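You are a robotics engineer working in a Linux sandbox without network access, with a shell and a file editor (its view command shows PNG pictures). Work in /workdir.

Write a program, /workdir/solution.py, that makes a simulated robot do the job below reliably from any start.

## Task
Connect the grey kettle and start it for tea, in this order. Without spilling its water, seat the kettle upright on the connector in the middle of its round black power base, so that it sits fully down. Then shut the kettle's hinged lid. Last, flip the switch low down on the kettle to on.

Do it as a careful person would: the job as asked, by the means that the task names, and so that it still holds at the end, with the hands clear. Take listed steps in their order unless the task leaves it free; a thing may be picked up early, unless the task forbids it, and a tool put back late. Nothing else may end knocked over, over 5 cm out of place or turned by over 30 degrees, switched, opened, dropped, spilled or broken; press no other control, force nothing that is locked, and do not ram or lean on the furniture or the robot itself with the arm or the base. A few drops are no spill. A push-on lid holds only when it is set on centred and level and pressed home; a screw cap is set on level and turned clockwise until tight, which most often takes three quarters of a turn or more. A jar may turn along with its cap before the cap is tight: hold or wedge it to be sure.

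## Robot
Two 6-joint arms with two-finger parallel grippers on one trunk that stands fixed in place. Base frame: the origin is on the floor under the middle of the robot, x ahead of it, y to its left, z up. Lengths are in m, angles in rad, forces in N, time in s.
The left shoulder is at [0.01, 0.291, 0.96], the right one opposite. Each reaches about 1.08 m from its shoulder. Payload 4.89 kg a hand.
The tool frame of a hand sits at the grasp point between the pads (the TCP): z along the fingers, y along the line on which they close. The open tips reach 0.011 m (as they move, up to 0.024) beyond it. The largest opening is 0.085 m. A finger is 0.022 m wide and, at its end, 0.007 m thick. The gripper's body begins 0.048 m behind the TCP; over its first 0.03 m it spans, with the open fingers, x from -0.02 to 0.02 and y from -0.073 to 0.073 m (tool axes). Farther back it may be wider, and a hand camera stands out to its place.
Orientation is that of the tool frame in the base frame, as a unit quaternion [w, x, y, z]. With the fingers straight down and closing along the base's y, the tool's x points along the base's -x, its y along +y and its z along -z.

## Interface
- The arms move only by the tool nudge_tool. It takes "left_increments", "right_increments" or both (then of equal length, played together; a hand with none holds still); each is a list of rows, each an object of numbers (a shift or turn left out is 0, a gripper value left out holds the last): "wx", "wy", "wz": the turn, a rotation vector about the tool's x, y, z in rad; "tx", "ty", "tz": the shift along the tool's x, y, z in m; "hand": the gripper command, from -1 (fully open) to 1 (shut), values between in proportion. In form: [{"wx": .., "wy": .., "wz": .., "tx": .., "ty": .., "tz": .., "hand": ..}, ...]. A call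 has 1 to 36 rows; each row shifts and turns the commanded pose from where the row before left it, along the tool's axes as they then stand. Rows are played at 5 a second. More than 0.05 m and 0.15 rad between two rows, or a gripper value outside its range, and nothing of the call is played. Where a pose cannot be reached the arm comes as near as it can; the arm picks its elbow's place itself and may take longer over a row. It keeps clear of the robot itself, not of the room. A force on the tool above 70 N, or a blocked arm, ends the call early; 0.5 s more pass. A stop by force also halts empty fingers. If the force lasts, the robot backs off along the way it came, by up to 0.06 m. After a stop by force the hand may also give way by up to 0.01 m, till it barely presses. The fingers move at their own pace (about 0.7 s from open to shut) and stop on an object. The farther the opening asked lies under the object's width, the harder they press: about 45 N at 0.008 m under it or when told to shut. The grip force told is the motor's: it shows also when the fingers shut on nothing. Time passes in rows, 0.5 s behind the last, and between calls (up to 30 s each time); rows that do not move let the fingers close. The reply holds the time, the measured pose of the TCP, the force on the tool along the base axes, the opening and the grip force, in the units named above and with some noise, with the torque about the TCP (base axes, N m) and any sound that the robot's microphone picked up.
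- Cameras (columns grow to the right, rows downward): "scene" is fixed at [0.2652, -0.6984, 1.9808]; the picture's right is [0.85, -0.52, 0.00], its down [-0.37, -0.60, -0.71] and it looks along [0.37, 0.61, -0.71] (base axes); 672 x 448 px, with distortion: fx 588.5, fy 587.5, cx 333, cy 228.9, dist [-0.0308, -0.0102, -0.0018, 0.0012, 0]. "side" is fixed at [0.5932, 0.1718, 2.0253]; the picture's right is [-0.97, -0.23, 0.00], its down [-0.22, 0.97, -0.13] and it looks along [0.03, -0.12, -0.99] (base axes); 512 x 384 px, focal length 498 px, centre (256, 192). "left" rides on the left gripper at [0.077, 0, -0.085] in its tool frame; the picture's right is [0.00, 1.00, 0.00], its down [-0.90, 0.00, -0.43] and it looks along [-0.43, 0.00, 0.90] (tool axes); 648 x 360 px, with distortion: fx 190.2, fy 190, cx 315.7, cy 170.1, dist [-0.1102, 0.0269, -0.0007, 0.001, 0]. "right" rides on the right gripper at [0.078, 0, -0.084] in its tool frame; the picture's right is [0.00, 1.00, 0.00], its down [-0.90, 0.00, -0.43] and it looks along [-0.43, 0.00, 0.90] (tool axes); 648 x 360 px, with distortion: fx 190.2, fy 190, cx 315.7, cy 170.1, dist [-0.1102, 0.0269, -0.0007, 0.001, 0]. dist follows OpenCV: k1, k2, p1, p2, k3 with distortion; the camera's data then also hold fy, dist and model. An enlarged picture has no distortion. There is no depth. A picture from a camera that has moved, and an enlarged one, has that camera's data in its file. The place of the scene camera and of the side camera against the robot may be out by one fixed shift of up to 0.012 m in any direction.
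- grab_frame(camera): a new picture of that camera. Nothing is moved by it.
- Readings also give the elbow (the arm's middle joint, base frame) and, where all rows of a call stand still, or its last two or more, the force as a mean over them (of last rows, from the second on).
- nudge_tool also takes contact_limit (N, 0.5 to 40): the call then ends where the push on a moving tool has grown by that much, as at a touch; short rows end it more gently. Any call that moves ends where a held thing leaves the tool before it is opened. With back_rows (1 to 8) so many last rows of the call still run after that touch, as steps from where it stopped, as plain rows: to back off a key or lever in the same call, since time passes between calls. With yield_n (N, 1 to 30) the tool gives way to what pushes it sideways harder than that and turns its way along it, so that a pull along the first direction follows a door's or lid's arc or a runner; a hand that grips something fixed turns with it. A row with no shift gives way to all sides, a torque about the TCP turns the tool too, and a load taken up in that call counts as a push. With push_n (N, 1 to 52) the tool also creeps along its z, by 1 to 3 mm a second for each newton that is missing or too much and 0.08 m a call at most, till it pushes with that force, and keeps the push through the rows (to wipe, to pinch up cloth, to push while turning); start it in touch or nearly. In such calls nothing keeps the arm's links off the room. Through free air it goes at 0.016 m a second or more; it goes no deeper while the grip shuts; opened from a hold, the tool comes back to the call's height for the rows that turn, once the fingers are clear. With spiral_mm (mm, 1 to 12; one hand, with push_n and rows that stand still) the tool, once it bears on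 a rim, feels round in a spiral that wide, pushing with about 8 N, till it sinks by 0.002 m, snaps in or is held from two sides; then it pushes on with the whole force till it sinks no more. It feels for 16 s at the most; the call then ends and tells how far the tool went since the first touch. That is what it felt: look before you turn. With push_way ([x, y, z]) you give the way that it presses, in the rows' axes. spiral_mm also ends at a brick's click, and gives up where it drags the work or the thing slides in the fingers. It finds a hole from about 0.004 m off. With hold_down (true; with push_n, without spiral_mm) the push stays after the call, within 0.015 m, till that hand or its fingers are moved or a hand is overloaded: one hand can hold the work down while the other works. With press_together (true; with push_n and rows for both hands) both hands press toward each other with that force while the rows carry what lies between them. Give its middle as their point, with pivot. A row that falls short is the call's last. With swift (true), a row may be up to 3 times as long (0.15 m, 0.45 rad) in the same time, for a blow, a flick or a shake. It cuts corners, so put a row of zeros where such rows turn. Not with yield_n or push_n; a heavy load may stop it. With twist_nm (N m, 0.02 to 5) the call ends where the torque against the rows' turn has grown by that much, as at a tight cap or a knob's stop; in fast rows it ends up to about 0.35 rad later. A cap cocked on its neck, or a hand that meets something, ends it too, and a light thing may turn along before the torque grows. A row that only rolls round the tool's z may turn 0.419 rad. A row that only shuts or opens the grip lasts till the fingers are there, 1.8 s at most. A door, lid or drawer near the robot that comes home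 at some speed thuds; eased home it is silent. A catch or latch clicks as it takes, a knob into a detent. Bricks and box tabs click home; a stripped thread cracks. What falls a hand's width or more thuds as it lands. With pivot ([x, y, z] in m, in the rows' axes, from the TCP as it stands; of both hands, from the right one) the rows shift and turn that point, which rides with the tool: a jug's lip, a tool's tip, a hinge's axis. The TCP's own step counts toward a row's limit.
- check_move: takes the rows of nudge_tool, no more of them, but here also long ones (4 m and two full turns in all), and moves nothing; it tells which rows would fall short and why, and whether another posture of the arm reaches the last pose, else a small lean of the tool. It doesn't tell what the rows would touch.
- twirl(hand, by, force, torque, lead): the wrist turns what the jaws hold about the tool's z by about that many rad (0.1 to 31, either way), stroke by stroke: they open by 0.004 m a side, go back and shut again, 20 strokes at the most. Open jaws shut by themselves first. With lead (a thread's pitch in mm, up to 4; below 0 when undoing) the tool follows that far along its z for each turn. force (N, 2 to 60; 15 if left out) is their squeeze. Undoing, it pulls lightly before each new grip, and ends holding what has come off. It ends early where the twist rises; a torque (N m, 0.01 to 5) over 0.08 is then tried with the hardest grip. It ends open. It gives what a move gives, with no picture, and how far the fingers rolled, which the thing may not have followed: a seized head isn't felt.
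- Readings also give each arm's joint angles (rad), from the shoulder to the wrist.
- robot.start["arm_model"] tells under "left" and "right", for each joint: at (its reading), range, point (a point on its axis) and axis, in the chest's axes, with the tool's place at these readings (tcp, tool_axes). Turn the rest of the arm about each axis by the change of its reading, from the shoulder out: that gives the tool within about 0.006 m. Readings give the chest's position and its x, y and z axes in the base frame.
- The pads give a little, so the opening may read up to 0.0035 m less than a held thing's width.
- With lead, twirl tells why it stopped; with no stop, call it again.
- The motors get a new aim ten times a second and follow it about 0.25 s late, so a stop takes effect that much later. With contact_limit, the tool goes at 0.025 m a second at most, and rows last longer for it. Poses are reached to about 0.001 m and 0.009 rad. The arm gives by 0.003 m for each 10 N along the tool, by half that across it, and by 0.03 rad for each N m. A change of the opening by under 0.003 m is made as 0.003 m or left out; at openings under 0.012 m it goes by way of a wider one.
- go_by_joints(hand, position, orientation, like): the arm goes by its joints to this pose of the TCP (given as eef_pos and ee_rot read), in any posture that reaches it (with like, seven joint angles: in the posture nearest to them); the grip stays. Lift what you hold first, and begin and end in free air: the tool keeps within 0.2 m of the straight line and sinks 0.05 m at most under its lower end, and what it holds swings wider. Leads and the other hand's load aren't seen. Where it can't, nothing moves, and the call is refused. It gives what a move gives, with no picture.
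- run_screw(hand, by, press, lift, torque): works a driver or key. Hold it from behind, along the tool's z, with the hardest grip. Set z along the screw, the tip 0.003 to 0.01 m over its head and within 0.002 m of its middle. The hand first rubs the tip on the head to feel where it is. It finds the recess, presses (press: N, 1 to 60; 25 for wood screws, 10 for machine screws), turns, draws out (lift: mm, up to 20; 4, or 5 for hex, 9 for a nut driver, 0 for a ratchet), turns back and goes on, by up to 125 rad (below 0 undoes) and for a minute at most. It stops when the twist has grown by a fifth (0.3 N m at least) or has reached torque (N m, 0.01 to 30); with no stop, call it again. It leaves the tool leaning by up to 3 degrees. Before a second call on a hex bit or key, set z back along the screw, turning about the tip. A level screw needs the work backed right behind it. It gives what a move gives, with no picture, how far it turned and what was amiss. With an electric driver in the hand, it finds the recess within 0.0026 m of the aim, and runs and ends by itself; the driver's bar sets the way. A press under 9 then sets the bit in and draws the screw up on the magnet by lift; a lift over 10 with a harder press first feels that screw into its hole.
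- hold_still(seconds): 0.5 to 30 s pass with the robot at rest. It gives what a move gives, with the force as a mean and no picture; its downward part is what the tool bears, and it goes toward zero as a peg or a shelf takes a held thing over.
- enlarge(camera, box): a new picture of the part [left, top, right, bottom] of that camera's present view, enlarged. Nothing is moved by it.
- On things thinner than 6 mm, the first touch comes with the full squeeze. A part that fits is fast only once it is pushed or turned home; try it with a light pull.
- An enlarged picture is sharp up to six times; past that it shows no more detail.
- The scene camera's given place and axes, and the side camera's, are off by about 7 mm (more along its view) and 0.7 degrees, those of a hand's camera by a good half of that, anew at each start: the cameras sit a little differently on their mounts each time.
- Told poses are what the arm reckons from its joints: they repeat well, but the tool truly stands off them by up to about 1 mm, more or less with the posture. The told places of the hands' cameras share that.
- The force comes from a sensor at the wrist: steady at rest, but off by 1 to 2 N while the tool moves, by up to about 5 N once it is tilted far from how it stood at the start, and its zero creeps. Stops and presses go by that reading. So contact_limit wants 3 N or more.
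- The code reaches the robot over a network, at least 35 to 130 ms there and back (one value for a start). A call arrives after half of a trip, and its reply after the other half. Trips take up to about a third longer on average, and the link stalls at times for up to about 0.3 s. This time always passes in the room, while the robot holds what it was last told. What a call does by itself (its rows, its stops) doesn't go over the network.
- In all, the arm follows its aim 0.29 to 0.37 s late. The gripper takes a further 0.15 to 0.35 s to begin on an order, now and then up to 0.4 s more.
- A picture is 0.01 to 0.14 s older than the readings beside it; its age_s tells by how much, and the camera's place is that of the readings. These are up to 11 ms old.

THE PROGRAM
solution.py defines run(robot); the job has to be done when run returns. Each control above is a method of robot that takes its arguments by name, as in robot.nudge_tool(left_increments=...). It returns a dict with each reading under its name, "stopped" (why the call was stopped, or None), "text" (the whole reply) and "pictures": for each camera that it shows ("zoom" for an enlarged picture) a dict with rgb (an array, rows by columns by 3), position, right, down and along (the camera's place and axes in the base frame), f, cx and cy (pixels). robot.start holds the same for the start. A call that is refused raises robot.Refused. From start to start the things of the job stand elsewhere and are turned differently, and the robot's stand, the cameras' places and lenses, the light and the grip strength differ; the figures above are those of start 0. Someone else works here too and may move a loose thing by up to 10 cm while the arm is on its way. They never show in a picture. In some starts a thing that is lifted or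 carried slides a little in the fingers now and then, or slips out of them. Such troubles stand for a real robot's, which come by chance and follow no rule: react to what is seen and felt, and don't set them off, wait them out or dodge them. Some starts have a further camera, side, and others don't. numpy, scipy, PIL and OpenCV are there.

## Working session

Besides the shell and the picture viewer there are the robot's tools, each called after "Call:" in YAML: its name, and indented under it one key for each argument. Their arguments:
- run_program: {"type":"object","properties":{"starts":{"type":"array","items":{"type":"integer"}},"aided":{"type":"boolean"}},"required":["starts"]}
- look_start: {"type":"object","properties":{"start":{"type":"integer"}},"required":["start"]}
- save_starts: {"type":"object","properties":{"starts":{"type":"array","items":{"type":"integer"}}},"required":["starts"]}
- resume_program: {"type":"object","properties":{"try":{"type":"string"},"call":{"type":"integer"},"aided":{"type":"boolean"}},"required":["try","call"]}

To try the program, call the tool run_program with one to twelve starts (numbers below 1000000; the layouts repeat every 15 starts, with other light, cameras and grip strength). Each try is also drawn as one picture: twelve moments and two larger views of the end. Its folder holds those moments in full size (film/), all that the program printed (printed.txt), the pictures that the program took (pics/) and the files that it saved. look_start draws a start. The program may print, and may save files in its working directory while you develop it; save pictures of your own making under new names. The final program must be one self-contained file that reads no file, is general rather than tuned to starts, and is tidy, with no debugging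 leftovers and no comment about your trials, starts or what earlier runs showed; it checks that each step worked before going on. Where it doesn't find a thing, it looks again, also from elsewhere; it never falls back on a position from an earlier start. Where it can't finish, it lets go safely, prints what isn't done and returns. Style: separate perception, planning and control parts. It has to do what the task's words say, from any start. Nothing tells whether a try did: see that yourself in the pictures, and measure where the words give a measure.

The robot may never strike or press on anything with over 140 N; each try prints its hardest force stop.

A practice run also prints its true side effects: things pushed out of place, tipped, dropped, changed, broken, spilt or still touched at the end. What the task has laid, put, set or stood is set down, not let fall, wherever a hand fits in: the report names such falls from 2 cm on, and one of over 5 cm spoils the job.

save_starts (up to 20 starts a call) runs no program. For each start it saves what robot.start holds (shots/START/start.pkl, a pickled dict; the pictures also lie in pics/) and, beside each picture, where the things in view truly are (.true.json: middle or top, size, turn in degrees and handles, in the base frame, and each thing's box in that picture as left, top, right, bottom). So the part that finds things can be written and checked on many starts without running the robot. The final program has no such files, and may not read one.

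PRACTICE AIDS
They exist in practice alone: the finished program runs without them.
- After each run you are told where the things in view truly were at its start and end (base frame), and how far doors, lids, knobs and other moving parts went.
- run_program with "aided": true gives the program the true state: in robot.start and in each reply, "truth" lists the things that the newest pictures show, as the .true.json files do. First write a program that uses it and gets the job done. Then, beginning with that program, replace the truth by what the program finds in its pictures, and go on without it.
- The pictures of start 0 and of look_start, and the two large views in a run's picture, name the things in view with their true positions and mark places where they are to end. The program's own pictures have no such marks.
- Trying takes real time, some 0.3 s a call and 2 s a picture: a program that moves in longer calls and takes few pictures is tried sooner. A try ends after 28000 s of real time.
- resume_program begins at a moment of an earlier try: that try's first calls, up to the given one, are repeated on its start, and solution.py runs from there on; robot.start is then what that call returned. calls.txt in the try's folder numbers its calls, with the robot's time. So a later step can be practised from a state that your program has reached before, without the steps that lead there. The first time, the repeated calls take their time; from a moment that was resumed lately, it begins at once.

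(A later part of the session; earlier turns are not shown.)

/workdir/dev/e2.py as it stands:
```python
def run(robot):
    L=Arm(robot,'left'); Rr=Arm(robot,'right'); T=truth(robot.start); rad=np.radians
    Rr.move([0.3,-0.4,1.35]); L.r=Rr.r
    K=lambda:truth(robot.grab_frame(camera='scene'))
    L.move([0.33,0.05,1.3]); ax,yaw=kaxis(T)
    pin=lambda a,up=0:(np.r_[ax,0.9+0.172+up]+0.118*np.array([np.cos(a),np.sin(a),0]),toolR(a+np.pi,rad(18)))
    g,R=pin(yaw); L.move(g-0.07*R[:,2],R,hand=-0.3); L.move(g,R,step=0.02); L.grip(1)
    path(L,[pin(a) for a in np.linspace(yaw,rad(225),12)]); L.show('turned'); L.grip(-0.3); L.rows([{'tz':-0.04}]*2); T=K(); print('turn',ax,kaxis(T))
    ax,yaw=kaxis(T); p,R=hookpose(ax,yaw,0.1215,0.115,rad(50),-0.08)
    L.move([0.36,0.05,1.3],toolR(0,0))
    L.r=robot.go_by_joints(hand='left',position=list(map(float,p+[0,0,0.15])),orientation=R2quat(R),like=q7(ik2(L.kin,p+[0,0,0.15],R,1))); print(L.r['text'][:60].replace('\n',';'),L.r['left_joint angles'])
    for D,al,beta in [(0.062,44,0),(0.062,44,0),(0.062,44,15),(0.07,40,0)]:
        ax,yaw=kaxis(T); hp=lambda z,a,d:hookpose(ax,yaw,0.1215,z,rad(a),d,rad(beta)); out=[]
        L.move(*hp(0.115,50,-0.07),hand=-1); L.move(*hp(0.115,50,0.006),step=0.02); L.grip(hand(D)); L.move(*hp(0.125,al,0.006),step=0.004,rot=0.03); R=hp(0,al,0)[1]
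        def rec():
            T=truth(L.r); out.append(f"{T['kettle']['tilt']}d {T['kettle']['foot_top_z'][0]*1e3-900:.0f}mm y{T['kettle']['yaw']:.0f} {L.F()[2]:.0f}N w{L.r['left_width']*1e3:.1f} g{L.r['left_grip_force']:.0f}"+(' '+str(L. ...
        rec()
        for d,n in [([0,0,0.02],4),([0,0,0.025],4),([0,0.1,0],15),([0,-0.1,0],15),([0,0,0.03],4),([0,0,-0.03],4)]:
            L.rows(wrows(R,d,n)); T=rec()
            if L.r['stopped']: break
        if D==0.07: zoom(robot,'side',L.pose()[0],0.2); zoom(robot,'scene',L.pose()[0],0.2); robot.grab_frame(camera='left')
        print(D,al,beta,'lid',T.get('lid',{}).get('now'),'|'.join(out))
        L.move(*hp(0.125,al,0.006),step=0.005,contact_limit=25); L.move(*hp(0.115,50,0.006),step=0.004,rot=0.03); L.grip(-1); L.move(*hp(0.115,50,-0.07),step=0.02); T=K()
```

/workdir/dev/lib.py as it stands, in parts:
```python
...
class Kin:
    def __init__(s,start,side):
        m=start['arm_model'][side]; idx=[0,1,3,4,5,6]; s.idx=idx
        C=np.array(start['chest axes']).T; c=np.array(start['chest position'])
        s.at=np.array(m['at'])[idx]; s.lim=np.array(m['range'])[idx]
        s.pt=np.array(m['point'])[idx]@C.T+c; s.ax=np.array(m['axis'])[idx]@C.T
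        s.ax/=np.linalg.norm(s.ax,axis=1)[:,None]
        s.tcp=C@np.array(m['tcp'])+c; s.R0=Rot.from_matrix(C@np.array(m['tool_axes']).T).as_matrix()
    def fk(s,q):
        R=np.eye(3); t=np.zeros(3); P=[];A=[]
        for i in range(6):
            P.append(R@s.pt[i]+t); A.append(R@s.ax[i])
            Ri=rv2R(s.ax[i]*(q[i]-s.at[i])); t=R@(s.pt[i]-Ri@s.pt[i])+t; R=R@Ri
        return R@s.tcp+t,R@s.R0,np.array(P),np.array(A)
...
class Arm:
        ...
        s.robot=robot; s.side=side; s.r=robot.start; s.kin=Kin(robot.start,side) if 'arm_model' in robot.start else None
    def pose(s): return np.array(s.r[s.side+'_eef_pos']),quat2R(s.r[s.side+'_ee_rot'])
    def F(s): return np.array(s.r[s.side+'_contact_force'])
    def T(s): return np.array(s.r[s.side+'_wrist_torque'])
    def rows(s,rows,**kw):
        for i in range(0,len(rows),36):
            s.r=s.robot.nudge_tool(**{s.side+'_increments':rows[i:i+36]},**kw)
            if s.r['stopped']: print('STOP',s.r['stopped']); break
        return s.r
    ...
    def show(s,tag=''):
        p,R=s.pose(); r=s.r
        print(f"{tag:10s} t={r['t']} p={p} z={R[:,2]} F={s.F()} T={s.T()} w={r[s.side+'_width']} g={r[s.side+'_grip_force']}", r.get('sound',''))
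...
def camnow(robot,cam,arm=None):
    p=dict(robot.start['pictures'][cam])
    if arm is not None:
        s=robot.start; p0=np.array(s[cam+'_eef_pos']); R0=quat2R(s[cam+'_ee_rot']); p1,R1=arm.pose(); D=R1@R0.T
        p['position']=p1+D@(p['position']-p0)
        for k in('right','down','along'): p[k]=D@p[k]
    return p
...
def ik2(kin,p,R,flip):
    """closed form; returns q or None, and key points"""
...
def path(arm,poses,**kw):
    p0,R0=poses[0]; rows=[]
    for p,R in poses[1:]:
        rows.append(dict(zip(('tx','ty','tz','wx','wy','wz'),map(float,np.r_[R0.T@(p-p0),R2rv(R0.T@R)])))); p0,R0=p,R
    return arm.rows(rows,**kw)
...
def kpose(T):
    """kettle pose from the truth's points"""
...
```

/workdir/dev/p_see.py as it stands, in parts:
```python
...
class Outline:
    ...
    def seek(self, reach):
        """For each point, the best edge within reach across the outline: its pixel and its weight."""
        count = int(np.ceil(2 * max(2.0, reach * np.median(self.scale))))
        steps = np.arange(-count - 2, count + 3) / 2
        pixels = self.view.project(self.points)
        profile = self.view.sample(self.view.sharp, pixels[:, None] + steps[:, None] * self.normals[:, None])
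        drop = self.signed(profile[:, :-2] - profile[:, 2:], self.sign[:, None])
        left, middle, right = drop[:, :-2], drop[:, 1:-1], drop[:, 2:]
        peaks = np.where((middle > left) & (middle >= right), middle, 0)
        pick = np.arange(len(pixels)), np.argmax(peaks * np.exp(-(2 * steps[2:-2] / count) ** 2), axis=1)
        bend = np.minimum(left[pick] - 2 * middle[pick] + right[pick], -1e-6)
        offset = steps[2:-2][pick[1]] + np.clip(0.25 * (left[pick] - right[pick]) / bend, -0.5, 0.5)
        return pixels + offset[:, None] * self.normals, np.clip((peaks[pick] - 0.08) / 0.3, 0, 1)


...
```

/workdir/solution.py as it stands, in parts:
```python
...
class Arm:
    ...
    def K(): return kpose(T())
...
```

View /workdir/view/a.png

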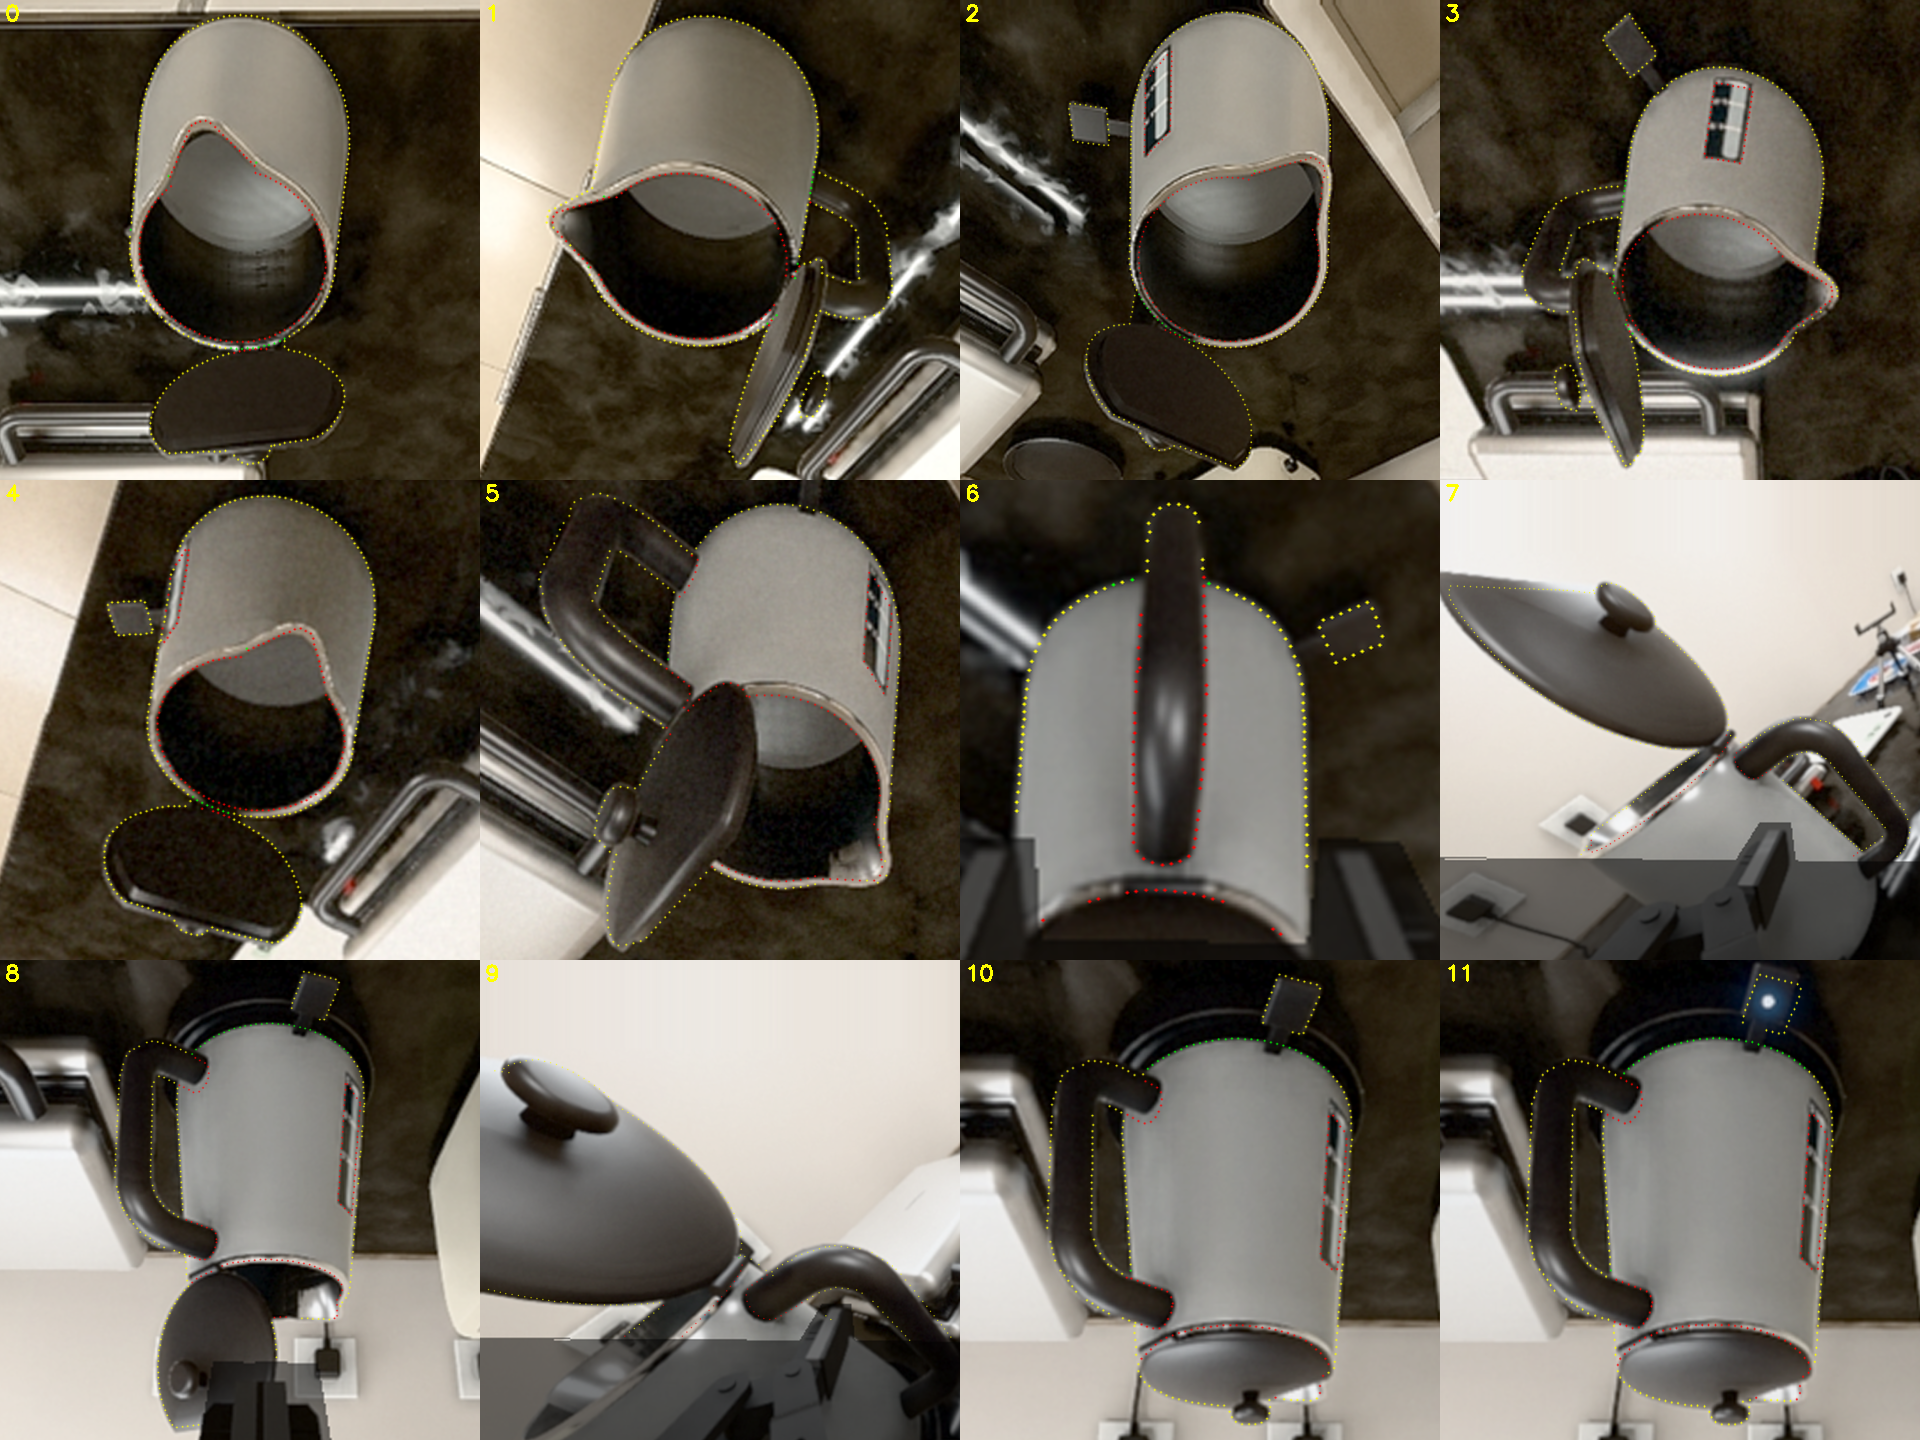

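```bash
mkdir -p /workdir/src; cd /workdir/src; cat > a_head.py <<'EOF'
"""Seat the kettle on its power base, shut its lid and switch it on.

The left hand's camera calibrates itself on the worktop's grain and then finds the kettle and the
base by fitting their outlines. The kettle is turned where it stands till its handle suits the arm.
It is carried with one finger hooked through the handle and the other braced outside it, so that it
hangs upright. Shut fingertips then work the lid and the switch. Every step is checked by sight or
by force and is repeated if it did not work.

A pose is a pair (position, 3 x 3 axes) in the robot's base frame. The kettle's own frame has its
origin under the middle of its foot, x toward the handle and z up.
"""
import itertools
from collections import namedtuple

import cv2
import numpy as np
from scipy.ndimage import map_coordinates
from scipy.optimize import least_squares
from scipy.spatial.transform import Rotation

rad = np.radians
UP = np.array([0.0, 0.0, 1.0])

WORKTOP = 0.900
BASE_RADIUS, BASE_HEIGHT = 0.0895, 0.023
SEAT = WORKTOP + 0.016  # the floor of the base's dish
HINGE = np.array([0.0615, 0.0, 0.199])
KNOB = np.array([-0.074, 0.0, 0.026])  # its top, from the hinge of the shut lid
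LID_OPEN = rad(82)
SWITCH_BEARING = rad(-60)
FULL_OPENING = 0.0852

# A thing's state is an array of these; the base uses the first three.
X, Y, Z, YAW, TILT_X, TILT_Y, LID = range(7)
STANDING = (X, Y, YAW)
FLOATING = (X, Y, Z, YAW, TILT_X, TILT_Y)


def rotation(vector):
    return cv2.Rodrigues(np.asarray(vector, float))[0]


def rotation_vector(matrix):
    return Rotation.from_matrix(matrix).as_rotvec()


def yawed(angle):
    return rotation(angle * UP)


def unit(angle):
    return np.array([np.cos(angle), np.sin(angle), 0.0])


def wrap(angle):
    return (angle + np.pi) % (2 * np.pi) - np.pi


def compose(outer, inner):
    return outer[0] + outer[1] @ inner[0], outer[1] @ inner[1]


def inverse(pose):
    return -pose[1].T @ pose[0], pose[1].T


def shifted(pose, shift):
    return pose[0] + shift, pose[1]


def upright(x, y, z, yaw=0.0, lid=LID_OPEN):
    return np.array([x, y, z, yaw, 0.0, 0.0, lid])


def pose_of(state):
    return state[:3].copy(), rotation([state[TILT_X], state[TILT_Y], 0]) @ yawed(state[YAW])


def state_of(pose, lid):
    yaw = np.arctan2(pose[1][1, 0], pose[1][0, 0])
    return np.r_[pose[0], yaw, rotation_vector(pose[1] @ yawed(-yaw))[:2], lid]


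def tilt_of(state):
    return np.hypot(state[TILT_X], state[TILT_Y])


def apart(a, b):
    return np.hypot(a[X] - b[X], a[Y] - b[Y])


def on_kettle(state, point):
    foot, axes = pose_of(state)
    return foot + axes @ point


def knob_top(state):
    return on_kettle(state, HINGE + rotation([0, state[LID], 0]) @ KNOB)


def paddle_top(state):
    return on_kettle(state, 0.113 * unit(SWITCH_BEARING) + 0.026 * UP)


EOF
cat > b_see.py <<'EOF'
# ------------------------------------------------------------------------------------------------
# Perception
# ------------------------------------------------------------------------------------------------

BLACK, GREY, UNKNOWN, HIDDEN = range(4)
GOOD_FIT = 0.55

Room = namedtuple("Room", "front wall")  # x of the worktop's front edge, y of the wall on the left
Lane = namedtuple("Lane", "left right")  # y of the appliances on either side of the base


class View:
    """An enlarged picture from a hand's camera, with the tool's pose and opening at that time."""

    def __init__(self, picture, tool, opening, mount):
        self.rgb = np.asarray(picture["rgb"], np.float32)
        self.grey = self.rgb.mean(axis=2)
        self.soft = cv2.GaussianBlur(np.log(self.grey + 8), (0, 0), 1.5)
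        self.sharp = cv2.GaussianBlur(np.sqrt(self.grey + 4), (0, 0), 0.8)
        self.told_origin = np.array(picture["position"], float)
        self.told_axes = np.array([picture[name] for name in ("right", "down", "along")], float)
        self.f, self.centre = picture["f"], np.array([picture["cx"], picture["cy"]])
        self.tool = tool
        self.correct(mount)
        self.fingers = self.finger_mask(opening)

    def correct(self, mount):
        """Allow for the camera's mounting error: a shift and a turn in the tool's axes."""
        self.origin = self.told_origin + self.tool[1] @ mount[:3]
        self.axes = self.told_axes @ rotation(self.tool[1] @ mount[3:]).T

    def depth(self, points):
        return np.maximum((points - self.origin) @ self.axes[2], 0.01)

    def project(self, points):
        return self.centre + self.f * ((points - self.origin) @ self.axes[:2].T) / self.depth(points)[..., None]

    def on_worktop(self, pixels):
        rays = (pixels - self.centre) / self.f @ self.axes[:2] + self.axes[2]
        return self.origin + rays * ((WORKTOP - self.origin[2]) / rays[:, 2:])

    def finger_mask(self, opening):
        mask = np.zeros(self.grey.shape, np.uint8)
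        boxes = [((-0.03, 0.021), (-0.2, 0.2), (-0.07, -0.02))]
        for side in (-1, 1):
            across = side * (opening / 2 + np.array([-0.002, 0.012]))
            boxes.append(((-0.013, 0.013), across, (-0.03, 0.026 - 0.12 * opening)))
        for box in boxes:
            corners = self.tool[0] + np.array(list(itertools.product(*box))) @ self.tool[1].T
            cv2.fillConvexPoly(mask, cv2.convexHull(self.project(corners).astype(np.int32)), 1)
        return mask > 0

    def from_above(self, xs, ys, height):
        """The brightness on a level grid (rows go with y), NaN where the view doesn't show it."""
        points = np.stack(np.broadcast_arrays(xs[None, :], ys[:, None], height), axis=-1)
        return sample(np.where(self.fingers, np.nan, self.grey), self.project(points), outside=np.nan)

    def dark_limit(self):
        return 0.35 * np.percentile(self.grey, 92)


def sample(image, pixels, outside=None, order=1):
    border = {"mode": "nearest"} if outside is None else {"cval": outside}
    return map_coordinates(image, [pixels[..., 1] - 0.5, pixels[..., 0] - 0.5], order=order, **border)


def peak_offset(before, at, after):
    return np.clip(0.5 * (before - after) / np.minimum(before - 2 * at + after, -1e-6), -1, 1)


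def grain_matches(views, reach):
    """Places on the worktop that two views both show: (view, pixels, other view, pixels)."""
    cell, half = 0.002, 20
    xs, ys = np.arange(0.3, 1.2, cell), np.arange(-0.45, 0.65, cell)
    search = int(reach / cell)
    grains, usable = [], []
    for view in views:
        top = view.from_above(xs, ys, WORKTOP)
        dark = top < view.dark_limit()
        level = np.log(np.where(dark, top, view.dark_limit()) + 10).astype(np.float32)
        grains.append(cv2.GaussianBlur(level, (0, 0), 1.2) - cv2.GaussianBlur(level, (0, 0), 6))
        usable.append(cv2.erode(dark.astype(np.uint8), np.ones((2 * half + 1,) * 2)))
    matches, edge = [], half + search
    for a, b in itertools.combinations(range(len(views)), 2):
        pairs = []
        for i, j in itertools.product(range(edge, len(ys) - edge, 15), range(edge, len(xs) - edge, 15)):
            if not (usable[a][i, j] and usable[b][i, j]):
                continue
            score = cv2.matchTemplate(grains[b][i - edge:i + edge + 1, j - edge:j + edge + 1],
                                      grains[a][i - half:i + half + 1, j - half:j + half + 1], cv2.TM_CCOEFF_NORMED)
            v, u = np.unravel_index(score.argmax(), score.shape)
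            if score[v, u] > 0.55 and 0 < min(u, v) and max(u, v) < 2 * search:
                slip = [u - search + peak_offset(*score[v, u - 1:u + 2]),
                        v - search + peak_offset(*score[v - 1:v + 2, u]), 0]
                here = np.array([xs[j], ys[i], WORKTOP])
                pairs.append((here, here + cell * np.array(slip)))
        if pairs:
            pairs = np.array(pairs)
            matches.append((views[a], views[a].project(pairs[:, 0]), views[b], views[b].project(pairs[:, 1])))
    return matches


def calibrate(views):
    """The mounting error that makes the views agree on the worktop, and how many places agree."""
    mount, spread = np.zeros(6), np.repeat([0.004, 0.007], 3)

    def misses(trial):
        for view in views:
            view.correct(trial)
        gaps = [(a.on_worktop(in_a) - b.on_worktop(in_b))[:, :2].ravel() / 0.001 for a, in_a, b, in_b in matches]
        return np.concatenate(gaps + [trial / spread])

    matches = []
    misses(mount)
    for reach in (0.024, 0.008):
        matches = grain_matches(views, reach)
        mount = least_squares(misses, mount, loss="soft_l1", f_scale=0.7, x_scale=0.005).x
        gaps = misses(mount)[:-6].reshape(-1, 2)
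    return mount, int(np.sum(np.linalg.norm(gaps, axis=1) < 1.5))


def measure_room(view):
    """Where the dark worktop ends at the front and on the left, or None."""
    xs, ys = np.arange(0.26, 0.8, 0.004), np.arange(-0.2, 0.9, 0.004)
    dark = view.from_above(xs, ys, WORKTOP) < view.dark_limit()
    inside = xs[dark[ys < 0.45].mean(axis=0) > 0.5]
    if not len(inside):
        return None
    beside = ys[dark[:, (xs > inside[0] + 0.02) & (xs < inside[0] + 0.2)].mean(axis=1) > 0.6]
    return Room(inside[0], beside[-1]) if len(beside) else None


def measure_lane(view, base):
    """How near the bright appliances come to the base on either side. Narrow glare is left out."""
    xs = base[X] + np.arange(-0.08, 0.04, 0.004)
    gaps = np.arange(0.06, 0.34, 0.002)
    edges = []
    for side, shell_foot in ((1, 0.02), (-1, 0.05)):
        bright = view.from_above(xs, base[Y] + side * gaps, WORKTOP + shell_foot) > view.dark_limit()
        solid = cv2.morphologyEx(bright.astype(np.uint8), cv2.MORPH_OPEN, np.ones((3, 15), np.uint8),
                                 borderType=cv2.BORDER_CONSTANT, borderValue=0)
        blocked = gaps[solid.any(axis=1) & (gaps >= BASE_RADIUS)]
        edges.append(base[Y] + side * (blocked[0] if len(blocked) else gaps[-1]))
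    return Lane(*edges)


def lamp_is_lit(view, kettle):
    """Whether the switch's paddle shows a bright spot in a blue glow."""
    patch = sample_patch(view, paddle_top(kettle) - 0.008 * UP, 0.02)
    glow = cv2.GaussianBlur(patch[..., 2] - patch[..., 0], (0, 0), 2)
    return bool(patch[..., 2].max() > 120 and glow.max() > 25)


def sample_patch(view, point, half):
    size = 2 * int(half * view.f / view.depth(point)) + 1
    return cv2.getRectSubPix(view.rgb, (size, size), tuple(map(float, view.project(point))))


def ring(radius, height, count=48):
    angles = np.linspace(0, 2 * np.pi, count, endpoint=False)
    return np.c_[radius * np.cos(angles), radius * np.sin(angles), np.full(count, height)]


def tube(line, radius):
    """Convex lengths of a round tube along a line of (x, z) points."""
    line = np.insert(np.array(line), 1, 0.0, axis=1)
    along = np.gradient(line, axis=0)
    across = np.cross(along / np.linalg.norm(along, axis=1)[:, None], [0, 1, 0])
    sections = [point + ring(radius, 0, 16)[:, :2] @ [normal, [0, 1, 0]] for point, normal in zip(line, across)]
    return [np.vstack(pair) for pair in zip(sections, sections[1:])]


class KettleModel:
    """The kettle as convex pieces. A bare one has only those that look the same from all sides."""

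    ground, first_edged = UNKNOWN, 1  # the black foot makes no edge on the black worktop

    def __init__(self, bare=False):
        def wall(degrees, z, inset=0.0):
            return (np.interp(z, (0.028, 0.195), (0.0789, 0.0607)) - inset) * unit(rad(degrees)) + z * UP

        def lip(reach, inset):
            return [(-reach, -0.004, 0.195), (-reach, 0.004, 0.195), wall(155, 0.195, inset), wall(205, 0.195, inset)]

        foot = np.vstack([ring(0.074, 0.001), ring(0.074, 0.016)])
        cone = np.vstack([ring(0.079, 0.016), ring(0.0789, 0.028), ring(0.0607, 0.195)])
        mouth = ring(0.0551, 0.195)
        if bare:
            self.body, self.fittings, self.lid = [(BLACK, foot), (GREY, cone), (BLACK, mouth)], [], []
        else:
            spout = np.array(lip(0.0812, 0.0) + [wall(180, 0.15)])
            self.body = [(BLACK, foot), (GREY, cone), (GREY, spout), (BLACK, mouth), (BLACK, np.array(lip(0.078, 0.003)))]
            handle = tube([(0.0615, 0.178), (0.0916, 0.180), (0.1066, 0.177), (0.1176, 0.168), (0.1231, 0.154),
                           (0.1281, 0.080), (0.1256, 0.065), (0.1166, 0.053), (0.1046, 0.047), (0.077, 0.041)], 0.0112)
            gauge = np.array([wall(degrees, z) for degrees in (-112, -92) for z in (0.044, 0.144)])
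            paddle = np.array(list(itertools.product((0.098, 0.125), (-0.012, 0.012), (0.020, 0.026))))
            self.fittings = handle + [gauge, paddle @ yawed(SWITCH_BEARING).T]
            dome = np.vstack([ring(0.0586, 0.0), ring(0.035, 0.0074), ring(0.01, 0.0104, 8), ring(0.053, -0.0066)])
            dome[:, 0] = np.maximum(dome[:, 0] - 0.060, -0.100)
            self.lid = [dome, KNOB + np.vstack([ring(0.013, -0.006, 16), ring(0.0104, 0.0, 16)])]
        self.tones = [tone for tone, _ in self.body] + [BLACK] * (len(self.fittings) + len(self.lid))

    def pieces(self, state):
        foot, axes = pose_of(state)
        swing = rotation([0, state[LID], 0])
        own = [piece for _, piece in self.body] + self.fittings + [HINGE + piece @ swing.T for piece in self.lid]
        return [foot + piece @ axes.T for piece in own]

    def back_to_front(self, pieces, view):
        distance = [apart(piece.mean(axis=0), view.origin) for piece in pieces]
        fittings = range(len(self.body), len(self.body) + len(self.fittings))
        behind = [i for i in fittings if distance[i] > distance[1]]
        return behind + [i for i in range(len(pieces)) if i not in behind]


class BaseModel:
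    """The base's rim, which is a little lighter than what lies round it."""

    tones, ground, first_edged = [GREY], BLACK, 0

    def pieces(self, state):
        return [state[:3] + ring(BASE_RADIUS, BASE_HEIGHT, 96)]

    def back_to_front(self, pieces, view):
        return [0]


KETTLE, BARE_KETTLE, BASE = KettleModel(), KettleModel(bare=True), BaseModel()


class Outline:
    """The edges that a model shows in a view, as points that are tied to the model's vertices.

    A point's sign tells whether the inside is the lighter side (1), the darker (-1) or either (0)."""

    def __init__(self, model, state, view, spacing):
        pieces = model.pieces(state)
        starts = np.cumsum([0] + [len(piece) for piece in pieces])
        vertices = np.vstack(pieces)
        pixels = view.project(vertices)
        step = spacing * view.f / view.depth(vertices).mean()
        background, hidden = len(pieces), len(pieces) + 1
        owner = np.full(view.grey.shape, background, np.uint8)
        found = []
        for i in model.back_to_front(pieces, view):
            corners = pixels[starts[i]:starts[i + 1]].astype(np.float32)
            a = starts[i] + cv2.convexHull(corners, returnPoints=False)[:, 0]
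            b = np.roll(a, -1)
            cv2.fillConvexPoly(owner, np.round((pixels[a] - 0.5) * 16).astype(np.int32), i, shift=4)
            length = np.r_[0, np.cumsum(np.linalg.norm(pixels[b] - pixels[a], axis=1))]
            place = np.interp(np.arange(step / 2, length[-1] - 1e-6, step), length, np.arange(len(length)))
            side = place.astype(int)
            found.append(np.c_[a[side], b[side], np.full(len(side), i), place - side])
        owner[view.fingers] = hidden
        found = np.vstack(found)
        (a, b, piece), share = found[:, :3].T.astype(int), found[:, 3:]
        along = pixels[b] - pixels[a]
        normals = along[:, ::-1] * [1, -1] / np.linalg.norm(along, axis=1)[:, None]
        inner, outer = (sample(owner, pixels[a] + share * along + s * normals, hidden, 0) for s in (-1.5, 1.5))
        tones = np.array(model.tones + [model.ground, HIDDEN])
        keep = (inner == piece) & (piece >= model.first_edged) & (tones[outer] != tones[piece]) & (outer != hidden)
        self.sign = np.where(tones[outer] == UNKNOWN, 0, tones[piece] - tones[outer])[keep]
        self.a, self.b, self.share, self.normals = a[keep], b[keep], share[keep], normals[keep]
        self.view = view
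        self.points = self.placed(vertices)
        self.scale = view.f / view.depth(self.points)

    def placed(self, vertices):
        return vertices[self.a] * (1 - self.share) + vertices[self.b] * self.share

    def evidence(self, shifts, reach):
        """For each shift of the model, the summed contrast across its edges, 1 a point at most."""
        pixels = self.view.project(self.points + shifts[:, None])
        across = self.normals * np.maximum(reach * self.scale, 1.5)[:, None]
        drop = np.tanh((sample(self.view.soft, pixels - across) - sample(self.view.soft, pixels + across)) / 0.35)
        return np.where(self.sign == 0, np.abs(drop) - 0.25, self.sign * drop).sum(axis=1)

    def nearest_edges(self, reach):
        """For each point, the best edge within reach across the outline: its pixel and its weight."""
        count = int(np.ceil(2 * max(2.0, reach * np.median(self.scale))))
        steps = np.arange(-count - 2, count + 3) / 2
        pixels = self.view.project(self.points)
        profile = sample(self.view.sharp, pixels[:, None] + steps[:, None] * self.normals[:, None])
        drop = profile[:, :-2] - profile[:, 2:]
        drop = np.where(self.sign[:, None] == 0, np.abs(drop), self.sign[:, None] * drop)
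        before, at, after, steps = drop[:, :-2], drop[:, 1:-1], drop[:, 2:], steps[2:-2]
        peaks = np.where((at > before) & (at >= after), at, 0)
        best = np.arange(len(pixels)), np.argmax(peaks * np.exp(-(2 * steps / count) ** 2), axis=1)
        offset = steps[best[1]] + peak_offset(before[best], at[best], after[best]) / 2
        return pixels + offset[:, None] * self.normals, np.clip((peaks[best] - 0.08) / 0.3, 0, 1)


def fit(model, state, free, views, reaches=(0.010, 0.006, 0.004, 0.0025)):
    """Move the free parts of a state till the model's outline lies on the pictures' edges.

    Returns the state and the share of the outline that lies on an edge."""
    state, free = np.array(state, float), list(free)

    def misses(values):
        state[free] = values
        vertices = np.vstack(model.pieces(state))
        return np.concatenate([((o.view.project(o.placed(vertices)) - pixels) * o.normals).sum(axis=1) / o.scale
                               for o, (pixels, _) in zip(outlines, edges)])

    for reach in reaches:
        outlines = [o for o in (Outline(model, state, view, 0.003) for view in views) if len(o.points) > 40]
        if not outlines:
            return state, 0.0
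        edges = [o.nearest_edges(reach) for o in outlines]
        weight, start = np.concatenate([w for _, w in edges]), state[free]
        best = least_squares(lambda values: np.r_[weight * misses(values), 0.003 * (values - start)] / 0.001,
                             start, loss="cauchy", f_scale=250 * reach, x_scale=0.01, max_nfev=10).x
        left_over = misses(best)
    return state, float(np.mean((np.abs(left_over) < 0.0015) & (weight > 0.1)))


def best_shift(model, state, views, half, step):
    """The score and the state of the level shift, within a square, that suits the views best."""
    line = np.arange(-half, half + 1e-6, step)
    shifts = np.array([(x, y, 0.0) for x in line for y in line])
    outlines = [Outline(model, state, view, 0.008) for view in views]
    score = sum(o.evidence(shifts, 0.6 * step) for o in outlines) / (sum(len(o.points) for o in outlines) + 30)
    return score.max(), np.r_[state[:3] + shifts[score.argmax()], state[3:]]


def best_fit(model, guesses, free, views):
    """Fit the best few of the scored guesses and return the best result."""
    leading = sorted(guesses, key=lambda guess: -guess[0])[:3]
    return max((fit(model, state, free, views) for _, state in leading), key=lambda result: result[1])


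def scan(model, views, xs, ys):
    """Scored guesses at a round model's place on the worktop, one for each tile of the area."""
    tile = 0.08
    return [best_shift(model, upright(x, y, WORKTOP), views, tile / 2, tile / 10)
            for x in np.arange(*xs, tile) for y in np.arange(*ys, tile)]


def search_base(views):
    return best_fit(BASE, scan(BASE, views, (0.5, 1.2), (-0.1, 0.5)), (X, Y), views)


def search_kettle(views):
    """The kettle anywhere on the worktop, with any yaw, its lid open or down."""
    places = sorted(scan(BARE_KETTLE, views, (0.4, 1.15), (-0.3, 0.5)), key=lambda guess: -guess[0])[:3]
    guesses = [best_shift(KETTLE, upright(*place[:3], yaw, lid), views, 0.012, 0.006)
               for _, place in places for yaw in np.arange(-np.pi, np.pi, rad(12)) for lid in (LID_OPEN, 0.0)]
    return best_fit(KETTLE, guesses, STANDING, views)


def track_kettle(views, expected, free=STANDING):
    """The kettle within a few centimetres and degrees of where it is expected."""
    guesses = []
    for turn, lid in itertools.product(rad(np.arange(-24, 25, 8)), (LID_OPEN, 0.0)):
        state = expected.copy()
        state[YAW] += turn
        state[LID] = lid
        guesses.append(best_shift(KETTLE, state, views, 0.03, 0.005))
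    return best_fit(KETTLE, guesses, free, views)


def is_seated(kettle, base):
    return apart(kettle, base) < 0.0075 and abs(kettle[Z] - SEAT) < 0.0035 and tilt_of(kettle) < rad(1.1)


def lid_is_shut(kettle):
    """An unlatched lid rests about three degrees open."""
    return kettle[LID] < rad(1.4)


EOF
cat > c_plan.py <<'EOF'
# ------------------------------------------------------------------------------------------------
# Planning
# ------------------------------------------------------------------------------------------------

WRIST_BEHIND_TCP, WRIST_LINK, WRIST_ASIDE = 0.242, 0.100, 0.134
ARM_REACH, ROLL_RANGE = 0.805, rad(171)
FINGERTIP = np.array([0.011, 0.0, 0.0235])  # the edge of the shut tips that leads when they lean
CARRY_HEIGHT = WORKTOP + BASE_HEIGHT + 0.017
TRAVEL_HEIGHT = WORKTOP + 0.43

# How the fingers sit in the handle: the TCP's place in the kettle's x and z, the roll and the opening.
Hold = namedtuple("Hold", "out height roll opening")
LOOSE = Hold(0.127, 0.131, rad(61), 0.068)
SNUG = Hold(0.1215, 0.130, rad(44), 0.062)


def leaning(position, heading, tilt, roll=0.0):
    """The tool pose that leans by tilt from straight down, pointing toward heading."""
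    axes = yawed(heading) @ rotation([0, -tilt, 0]) @ np.diag([-1.0, 1.0, -1.0]) @ yawed(roll)
    return np.array(position, float), axes


def facing(target, tilt, distance):
    """The tool pose whose camera sees the target from the front, clear of the fingers."""
    return compose(leaning(target, 0.0, tilt), (np.array([-0.03, 0.0, 0.085 - distance]), np.eye(3)))


def touching(point, heading, tilt):
    """The tool pose that has its shut fingertips at the point."""
    return compose(leaning(point, heading, tilt), (-FINGERTIP, np.eye(3)))


def hooking(kettle, hold, back=0.0, swing=0.0):
    """The tool pose with one finger through the handle from the side, or drawn back from there."""
    x = np.array([np.cos(hold.roll), 0.0, np.sin(hold.roll)])
    z = np.array([0.0, 1.0, 0.0])
    axes = rotation([-rad(6), 0, 0]) @ np.c_[x, np.cross(z, x), z]
    position = np.array([hold.out, 0.0, hold.height]) + (0.004 - back) * axes[:, 2]
    return compose(pose_of(kettle), (position, yawed(swing) @ axes))


def way_out(kettle):
    """From the loose hold out of the handle and back toward the robot, with the wrist swung in."""
    clear = hooking(kettle, LOOSE, back=0.046, swing=rad(12))
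    beside = shifted(clear, [-0.08, -0.025, 0.04])
    above = np.array([min(beside[0][X], 0.7), beside[0][Y], TRAVEL_HEIGHT])
    return [clear, beside, (above, clear[1])]


def pickup_yaw(y):
    """The kettle's yaw at which the hooking wrist stays between the robot's shoulder and its mast."""
    yaws = rad(np.arange(-155, -99))
    wrist = y + SNUG.out * np.sin(yaws) - (WRIST_BEHIND_TCP + 0.1) * np.cos(yaws)
    return yaws[np.argmin(np.abs(wrist - 0.17))]


def seating_yaw(base, lane):
    """The kettle's yaw on the base that leaves most room to the handle and to the wrist."""
    yaws = rad(np.arange(-152, -123))
    handle_room = base[Y] + 0.128 * np.sin(yaws) - 0.012 - lane.right
    wrist_room = lane.left - (base[Y] + SNUG.out * np.sin(yaws) - WRIST_BEHIND_TCP * np.cos(yaws) + 0.065)
    return yaws[np.argmax(np.minimum(handle_room, wrist_room))]


def parking_place(kettle, room):
    """The nearest state in which the kettle can be turned freely and then hooked."""
    x = np.clip(kettle[X], room.front + 0.10, room.front + 0.15)
    y = np.clip(kettle[Y], -0.06, room.wall - 0.42)
    return upright(x, y, WORKTOP, pickup_yaw(y), kettle[LID])


def carry_route(start, goal):
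    """The kettle's states from over its start, along the free front strip and up the lane."""
    x = min(start[X] - 0.015, goal[X])
    route = [upright(x, start[Y], CARRY_HEIGHT, start[YAW]),
             upright(x, goal[Y], CARRY_HEIGHT, pickup_yaw(goal[Y] - 0.05))]
    if goal[X] > x + 0.2:
        route.append(upright(x + 0.15, goal[Y], CARRY_HEIGHT, goal[YAW]))
    return route + [upright(goal[X], goal[Y], CARRY_HEIGHT, goal[YAW])]


def pinching(axis, heading, height=0.0, out=0.0):
    """The tool pose that pinches the handle's top corner from above, pointing toward the axis."""
    position = np.array([axis[X], axis[Y], WORKTOP + 0.172 + height]) - (0.118 + out) * unit(heading)
    return leaning(position, heading, rad(18))


class Reach:
    """What an arm can do with its tool pointing downward."""

    def __init__(self, shoulder, room):
        self.shoulder, self.room = shoulder, room
        self.side = np.sign(shoulder[Y])

    def bearing(self, pose):
        """The direction of the arm's upright plane."""
        wrist = pose[0] - WRIST_BEHIND_TCP * pose[1][:, 2] - self.shoulder
        aside = WRIST_ASIDE / max(np.hypot(wrist[X], wrist[Y]), WRIST_ASIDE)
        return np.arctan2(wrist[Y], wrist[X]) + self.side * np.arcsin(aside)

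    def allows(self, pose):
        normal = unit(self.bearing(pose) + np.pi / 2)
        link = np.cross(pose[1][:, 2], normal)
        forearm_end = (pose[0] - WRIST_BEHIND_TCP * pose[1][:, 2] - WRIST_LINK * link / np.linalg.norm(link)
                       + self.side * WRIST_ASIDE * normal)
        return np.linalg.norm(forearm_end - self.shoulder) < ARM_REACH and forearm_end[Y] < self.room.wall - 0.07


# The tool's heading where it comes down beside the lid, where it grips and where it lets go.
Turn = namedtuple("Turn", "descent start end")
HIGH_HOVER, LOW_HOVER, HOVER_OUT = 0.18, 0.06, 0.012


def turn_stroke(kettle, goal, turn):
    """The tool's poses while it turns the kettle and, early in the stroke, slides it to the goal."""
    count = int(max(abs(turn.end - turn.start) / rad(5), apart(kettle, goal) / 0.004)) + 4
    shares = np.linspace(0, 1, count)
    slid = np.minimum(1, shares * max(1, abs(turn.end - turn.start) / rad(60)))
    return [pinching(kettle + s * (goal - kettle), turn.start + share * (turn.end - turn.start))
            for share, s in zip(shares, slid)]


def orbit(kettle, turn):
    """The tool's poses low round the lid, from where it came down to over the handle."""
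    headings = np.linspace(turn.descent, turn.start, int(abs(turn.descent - turn.start) / rad(15)) + 2)
    return [pinching(kettle, heading, LOW_HOVER, HOVER_OUT) for heading in headings]


def plan_turn(kettle, goal, reach):
    """A turn to the goal within the arm's reach and its roll joint's range, or None."""
    end = wrap(goal[YAW] + np.pi)
    nearest = end + wrap(kettle[YAW] + np.pi - end)
    for heading in (nearest, nearest - 2 * np.pi * np.sign(nearest - end)):
        bearing = reach.bearing(pinching(kettle, heading))
        start = np.clip(heading, bearing - ROLL_RANGE, bearing + ROLL_RANGE)
        if abs(start - heading) > rad(10):
            continue
        for descent in start + np.sign(end - start) * rad(np.arange(0, 121, 15)):
            turn = Turn(descent, start, end)
            poses = [pinching(kettle, descent, HIGH_HOVER, HOVER_OUT)] + orbit(kettle, turn) + turn_stroke(kettle, goal, turn)
            if all(reach.allows(pose) for pose in poses):
                return turn
    return None


EOF
cat > d_ctl.py <<'EOF'
# ------------------------------------------------------------------------------------------------
# Control
# ------------------------------------------------------------------------------------------------

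ROW_TIME, MAX_ROWS = 0.2, 36
WIDE_BOX = [170, 5, 462, 240]

# The wrist works pointing down, or flipped so that the tool lies level under the forearm.
# It changes between the two high up, near the robot: (pose, joint angles near that posture).
POINTING = leaning((0.34, 0.10, WORKTOP + 0.48), 0.0, rad(18)), [0.6, -0.3, 0.0, 1.4, 1.4, 1.7, 0.6]
FLIPPED = hooking(upright(0.49, 0.15, WORKTOP + 0.34, rad(-135)), LOOSE), [0.0, -0.4, 0.0, 1.5, -0.4, -0.8, -0.6]


def read_pose(reply, side):
    w, x, y, z = reply[side + "_ee_rot"]
    return np.array(reply[side + "_eef_pos"], float), Rotation.from_quat([x, y, z, w]).as_matrix()


def eased(start, end, speed):
    """Poses from start to end, one for each row, that set off and arrive softly."""
    shift, turn = end[0] - start[0], rotation_vector(start[1].T @ end[1])
    count = int(max(np.linalg.norm(shift) / speed, np.linalg.norm(turn) / min(0.7, 10 * speed)) / ROW_TIME) + 3
    pace = np.minimum(np.minimum(np.arange(1, count + 1), np.arange(count, 0, -1)), 3)
    return [(start[0] + share * shift, start[1] @ rotation(share * turn)) for share in np.cumsum(pace) / pace.sum()]


class Arm:
    """One arm: its last readings, and the pose that its rows have commanded so far (aim)."""

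    def __init__(self, robot, side):
        self.robot, self.side, self.flipped = robot, side, False
        start = robot.start
        first_joint = np.array(start["arm_model"][side]["point"][0])
        self.shoulder = np.array(start["chest position"]) + first_joint @ np.array(start["chest axes"])
        self.read(start)
        self.aim = self.pose

    def read(self, reply):
        self.pose = read_pose(reply, self.side)
        self.force = np.array(reply[self.side + "_contact_force"])
        self.opening = reply[self.side + "_width"]
        self.joints = reply[self.side + "_joint angles"]

    def play(self, aims, opening=None, touch=None):
        """Command the poses, one a row. Returns whether the arm got to the last."""
        options = {} if touch is None else {"contact_limit": touch}
        for first in range(0, len(aims), MAX_ROWS):
            rows = []
            for aim in aims[first:first + MAX_ROWS]:
                shift, turn = compose(inverse(self.aim), aim)
                rows.append(dict(zip(("tx", "ty", "tz", "wx", "wy", "wz"), map(float, np.r_[shift, rotation_vector(turn)]))))
                self.aim = aim
            if opening is not None:
                rows[0]["hand"] = float(1 - 2 * opening / FULL_OPENING)
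            reply = self.robot.nudge_tool(**{self.side + "_increments": rows}, **options)
            self.read(reply)
            if reply["stopped"] or np.linalg.norm(self.aim[0] - self.pose[0]) > 0.015:
                self.aim = self.pose
                return False
        return True

    def move(self, *poses, speed=0.2, exact=False, **options):
        """Go through the poses. An exact move makes up for how far the arm now sags under its aim."""
        sag = compose(inverse(self.pose), self.aim)
        aims = [self.aim]
        for pose in poses:
            aims += eased(aims[-1], compose(pose, sag) if exact else pose, speed)
        return self.play(aims[1:], **options)

    def grip(self, opening):
        self.play([self.aim], opening=opening)

    def rest(self, seconds=0.5):
        self.read(self.robot.hold_still(seconds=seconds))

    def swing(self, pose, heading):
        """Go to a downward pose, rolling the way that keeps the last joint within its range."""
        now = np.sign(self.shoulder[Y]) * (self.joints[-1] - self.joints[0])
        shares = np.linspace(0, 1, int(abs(heading - now) / rad(100)) + 2)[1:-1]
        between = [leaning(self.pose[0] + s * (pose[0] - self.pose[0]), now + s * (heading - now), 0.0) for s in shares]
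        return self.move(*between, pose)

    def set_wrist(self, flipped):
        """From high up, change between the wrist's two postures."""
        if flipped == self.flipped:
            return
        self.move((FLIPPED if self.flipped else POINTING)[0])
        (position, axes), like = FLIPPED if flipped else POINTING
        x, y, z, w = map(float, Rotation.from_matrix(axes).as_quat())
        self.read(self.robot.go_by_joints(hand=self.side, position=position.tolist(), orientation=[w, x, y, z], like=like))
        self.aim, self.flipped = self.pose, self.joints[-2] < 0


class Eye:
    """The camera on an arm."""

    def __init__(self, robot, arm):
        self.robot, self.arm, self.mount = robot, arm, np.zeros(6)
        self.lens = robot.start["pictures"][arm.side]
        axes = np.array([self.lens[name] for name in ("right", "down", "along")]).T
        self.in_tool = compose(inverse(arm.pose), (np.array(self.lens["position"]), axes))

    def box_round(self, points):
        origin, axes = compose(self.arm.pose, self.in_tool)
        local = (points - origin) @ axes
        slopes = np.clip(local[:, :2] / np.maximum(local[:, 2:], 0.01), -1.4, 1.4)
        k1, k2 = self.lens["dist"][:2] if "dist" in self.lens else (0.0, 0.0)
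        square = (slopes ** 2).sum(axis=1, keepdims=True)
        pixels = self.lens["f"] * slopes * (1 + k1 * square + k2 * square ** 2) + [self.lens["cx"], self.lens["cy"]]
        limit = [self.lens["rgb"].shape[1], WIDE_BOX[3]]
        low = np.clip(pixels.min(axis=0) - 14, 0, np.subtract(limit, 60))
        high = np.clip(pixels.max(axis=0) + 14, low + 60, limit)
        return [int(value) for value in np.r_[low, high]]

    def look(self, model=None, state=None):
        """A view of all that the fingers leave free, or one enlarged round a thing."""
        self.arm.rest()
        box = WIDE_BOX if model is None else self.box_round(np.vstack(model.pieces(state)))
        picture = self.robot.enlarge(camera=self.arm.side, box=box)["pictures"]["zoom"]
        return View(picture, self.arm.pose, self.arm.opening, self.mount)


EOF
cat > e_job.py <<'EOF'
# ------------------------------------------------------------------------------------------------
# The job
# ------------------------------------------------------------------------------------------------

# Places for the left hand to look from: TCP (x, y, height over the worktop), heading, tilt, roll.
FRONT_STATIONS = [((0.34, 0.10, 0.48), 0, 18, 0), ((0.45, 0.22, 0.48), -60, 20, 0), ((0.40, 0.03, 0.44), 45, 30, 0)]
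LANE_STATIONS = [((0.66, 0.20, 0.44), 0, 20, 0), ((0.60, 0.20, 0.44), 0, 28, 80)]
OTHER_STATIONS = [((0.52, 0.05, 0.46), 20, 35, 0), ((0.42, 0.05, 0.48), -40, 15, 0), ((0.55, 0.26, 0.46), -10, 25, 0)]


class Setback(Exception):
    """A step did not work. The hands are free and high up, so it can be tried again."""


def station(position, heading, tilt, roll):
    return leaning(np.add(position, WORKTOP * UP), rad(heading), rad(tilt), rad(roll))


class Job:
    def __init__(self, robot):
        self.left, self.right = Arm(robot, "left"), Arm(robot, "right")
        self.eye = Eye(robot, self.left)
        self.room = self.lane = self.base = self.kettle = None
        self.held = None  # while the kettle hangs on the hand: its pose in the tool's frame
        self.empty_force = None

    # Looking

    def views_from(self, stations):
        self.left.set_wrist(flipped=False)
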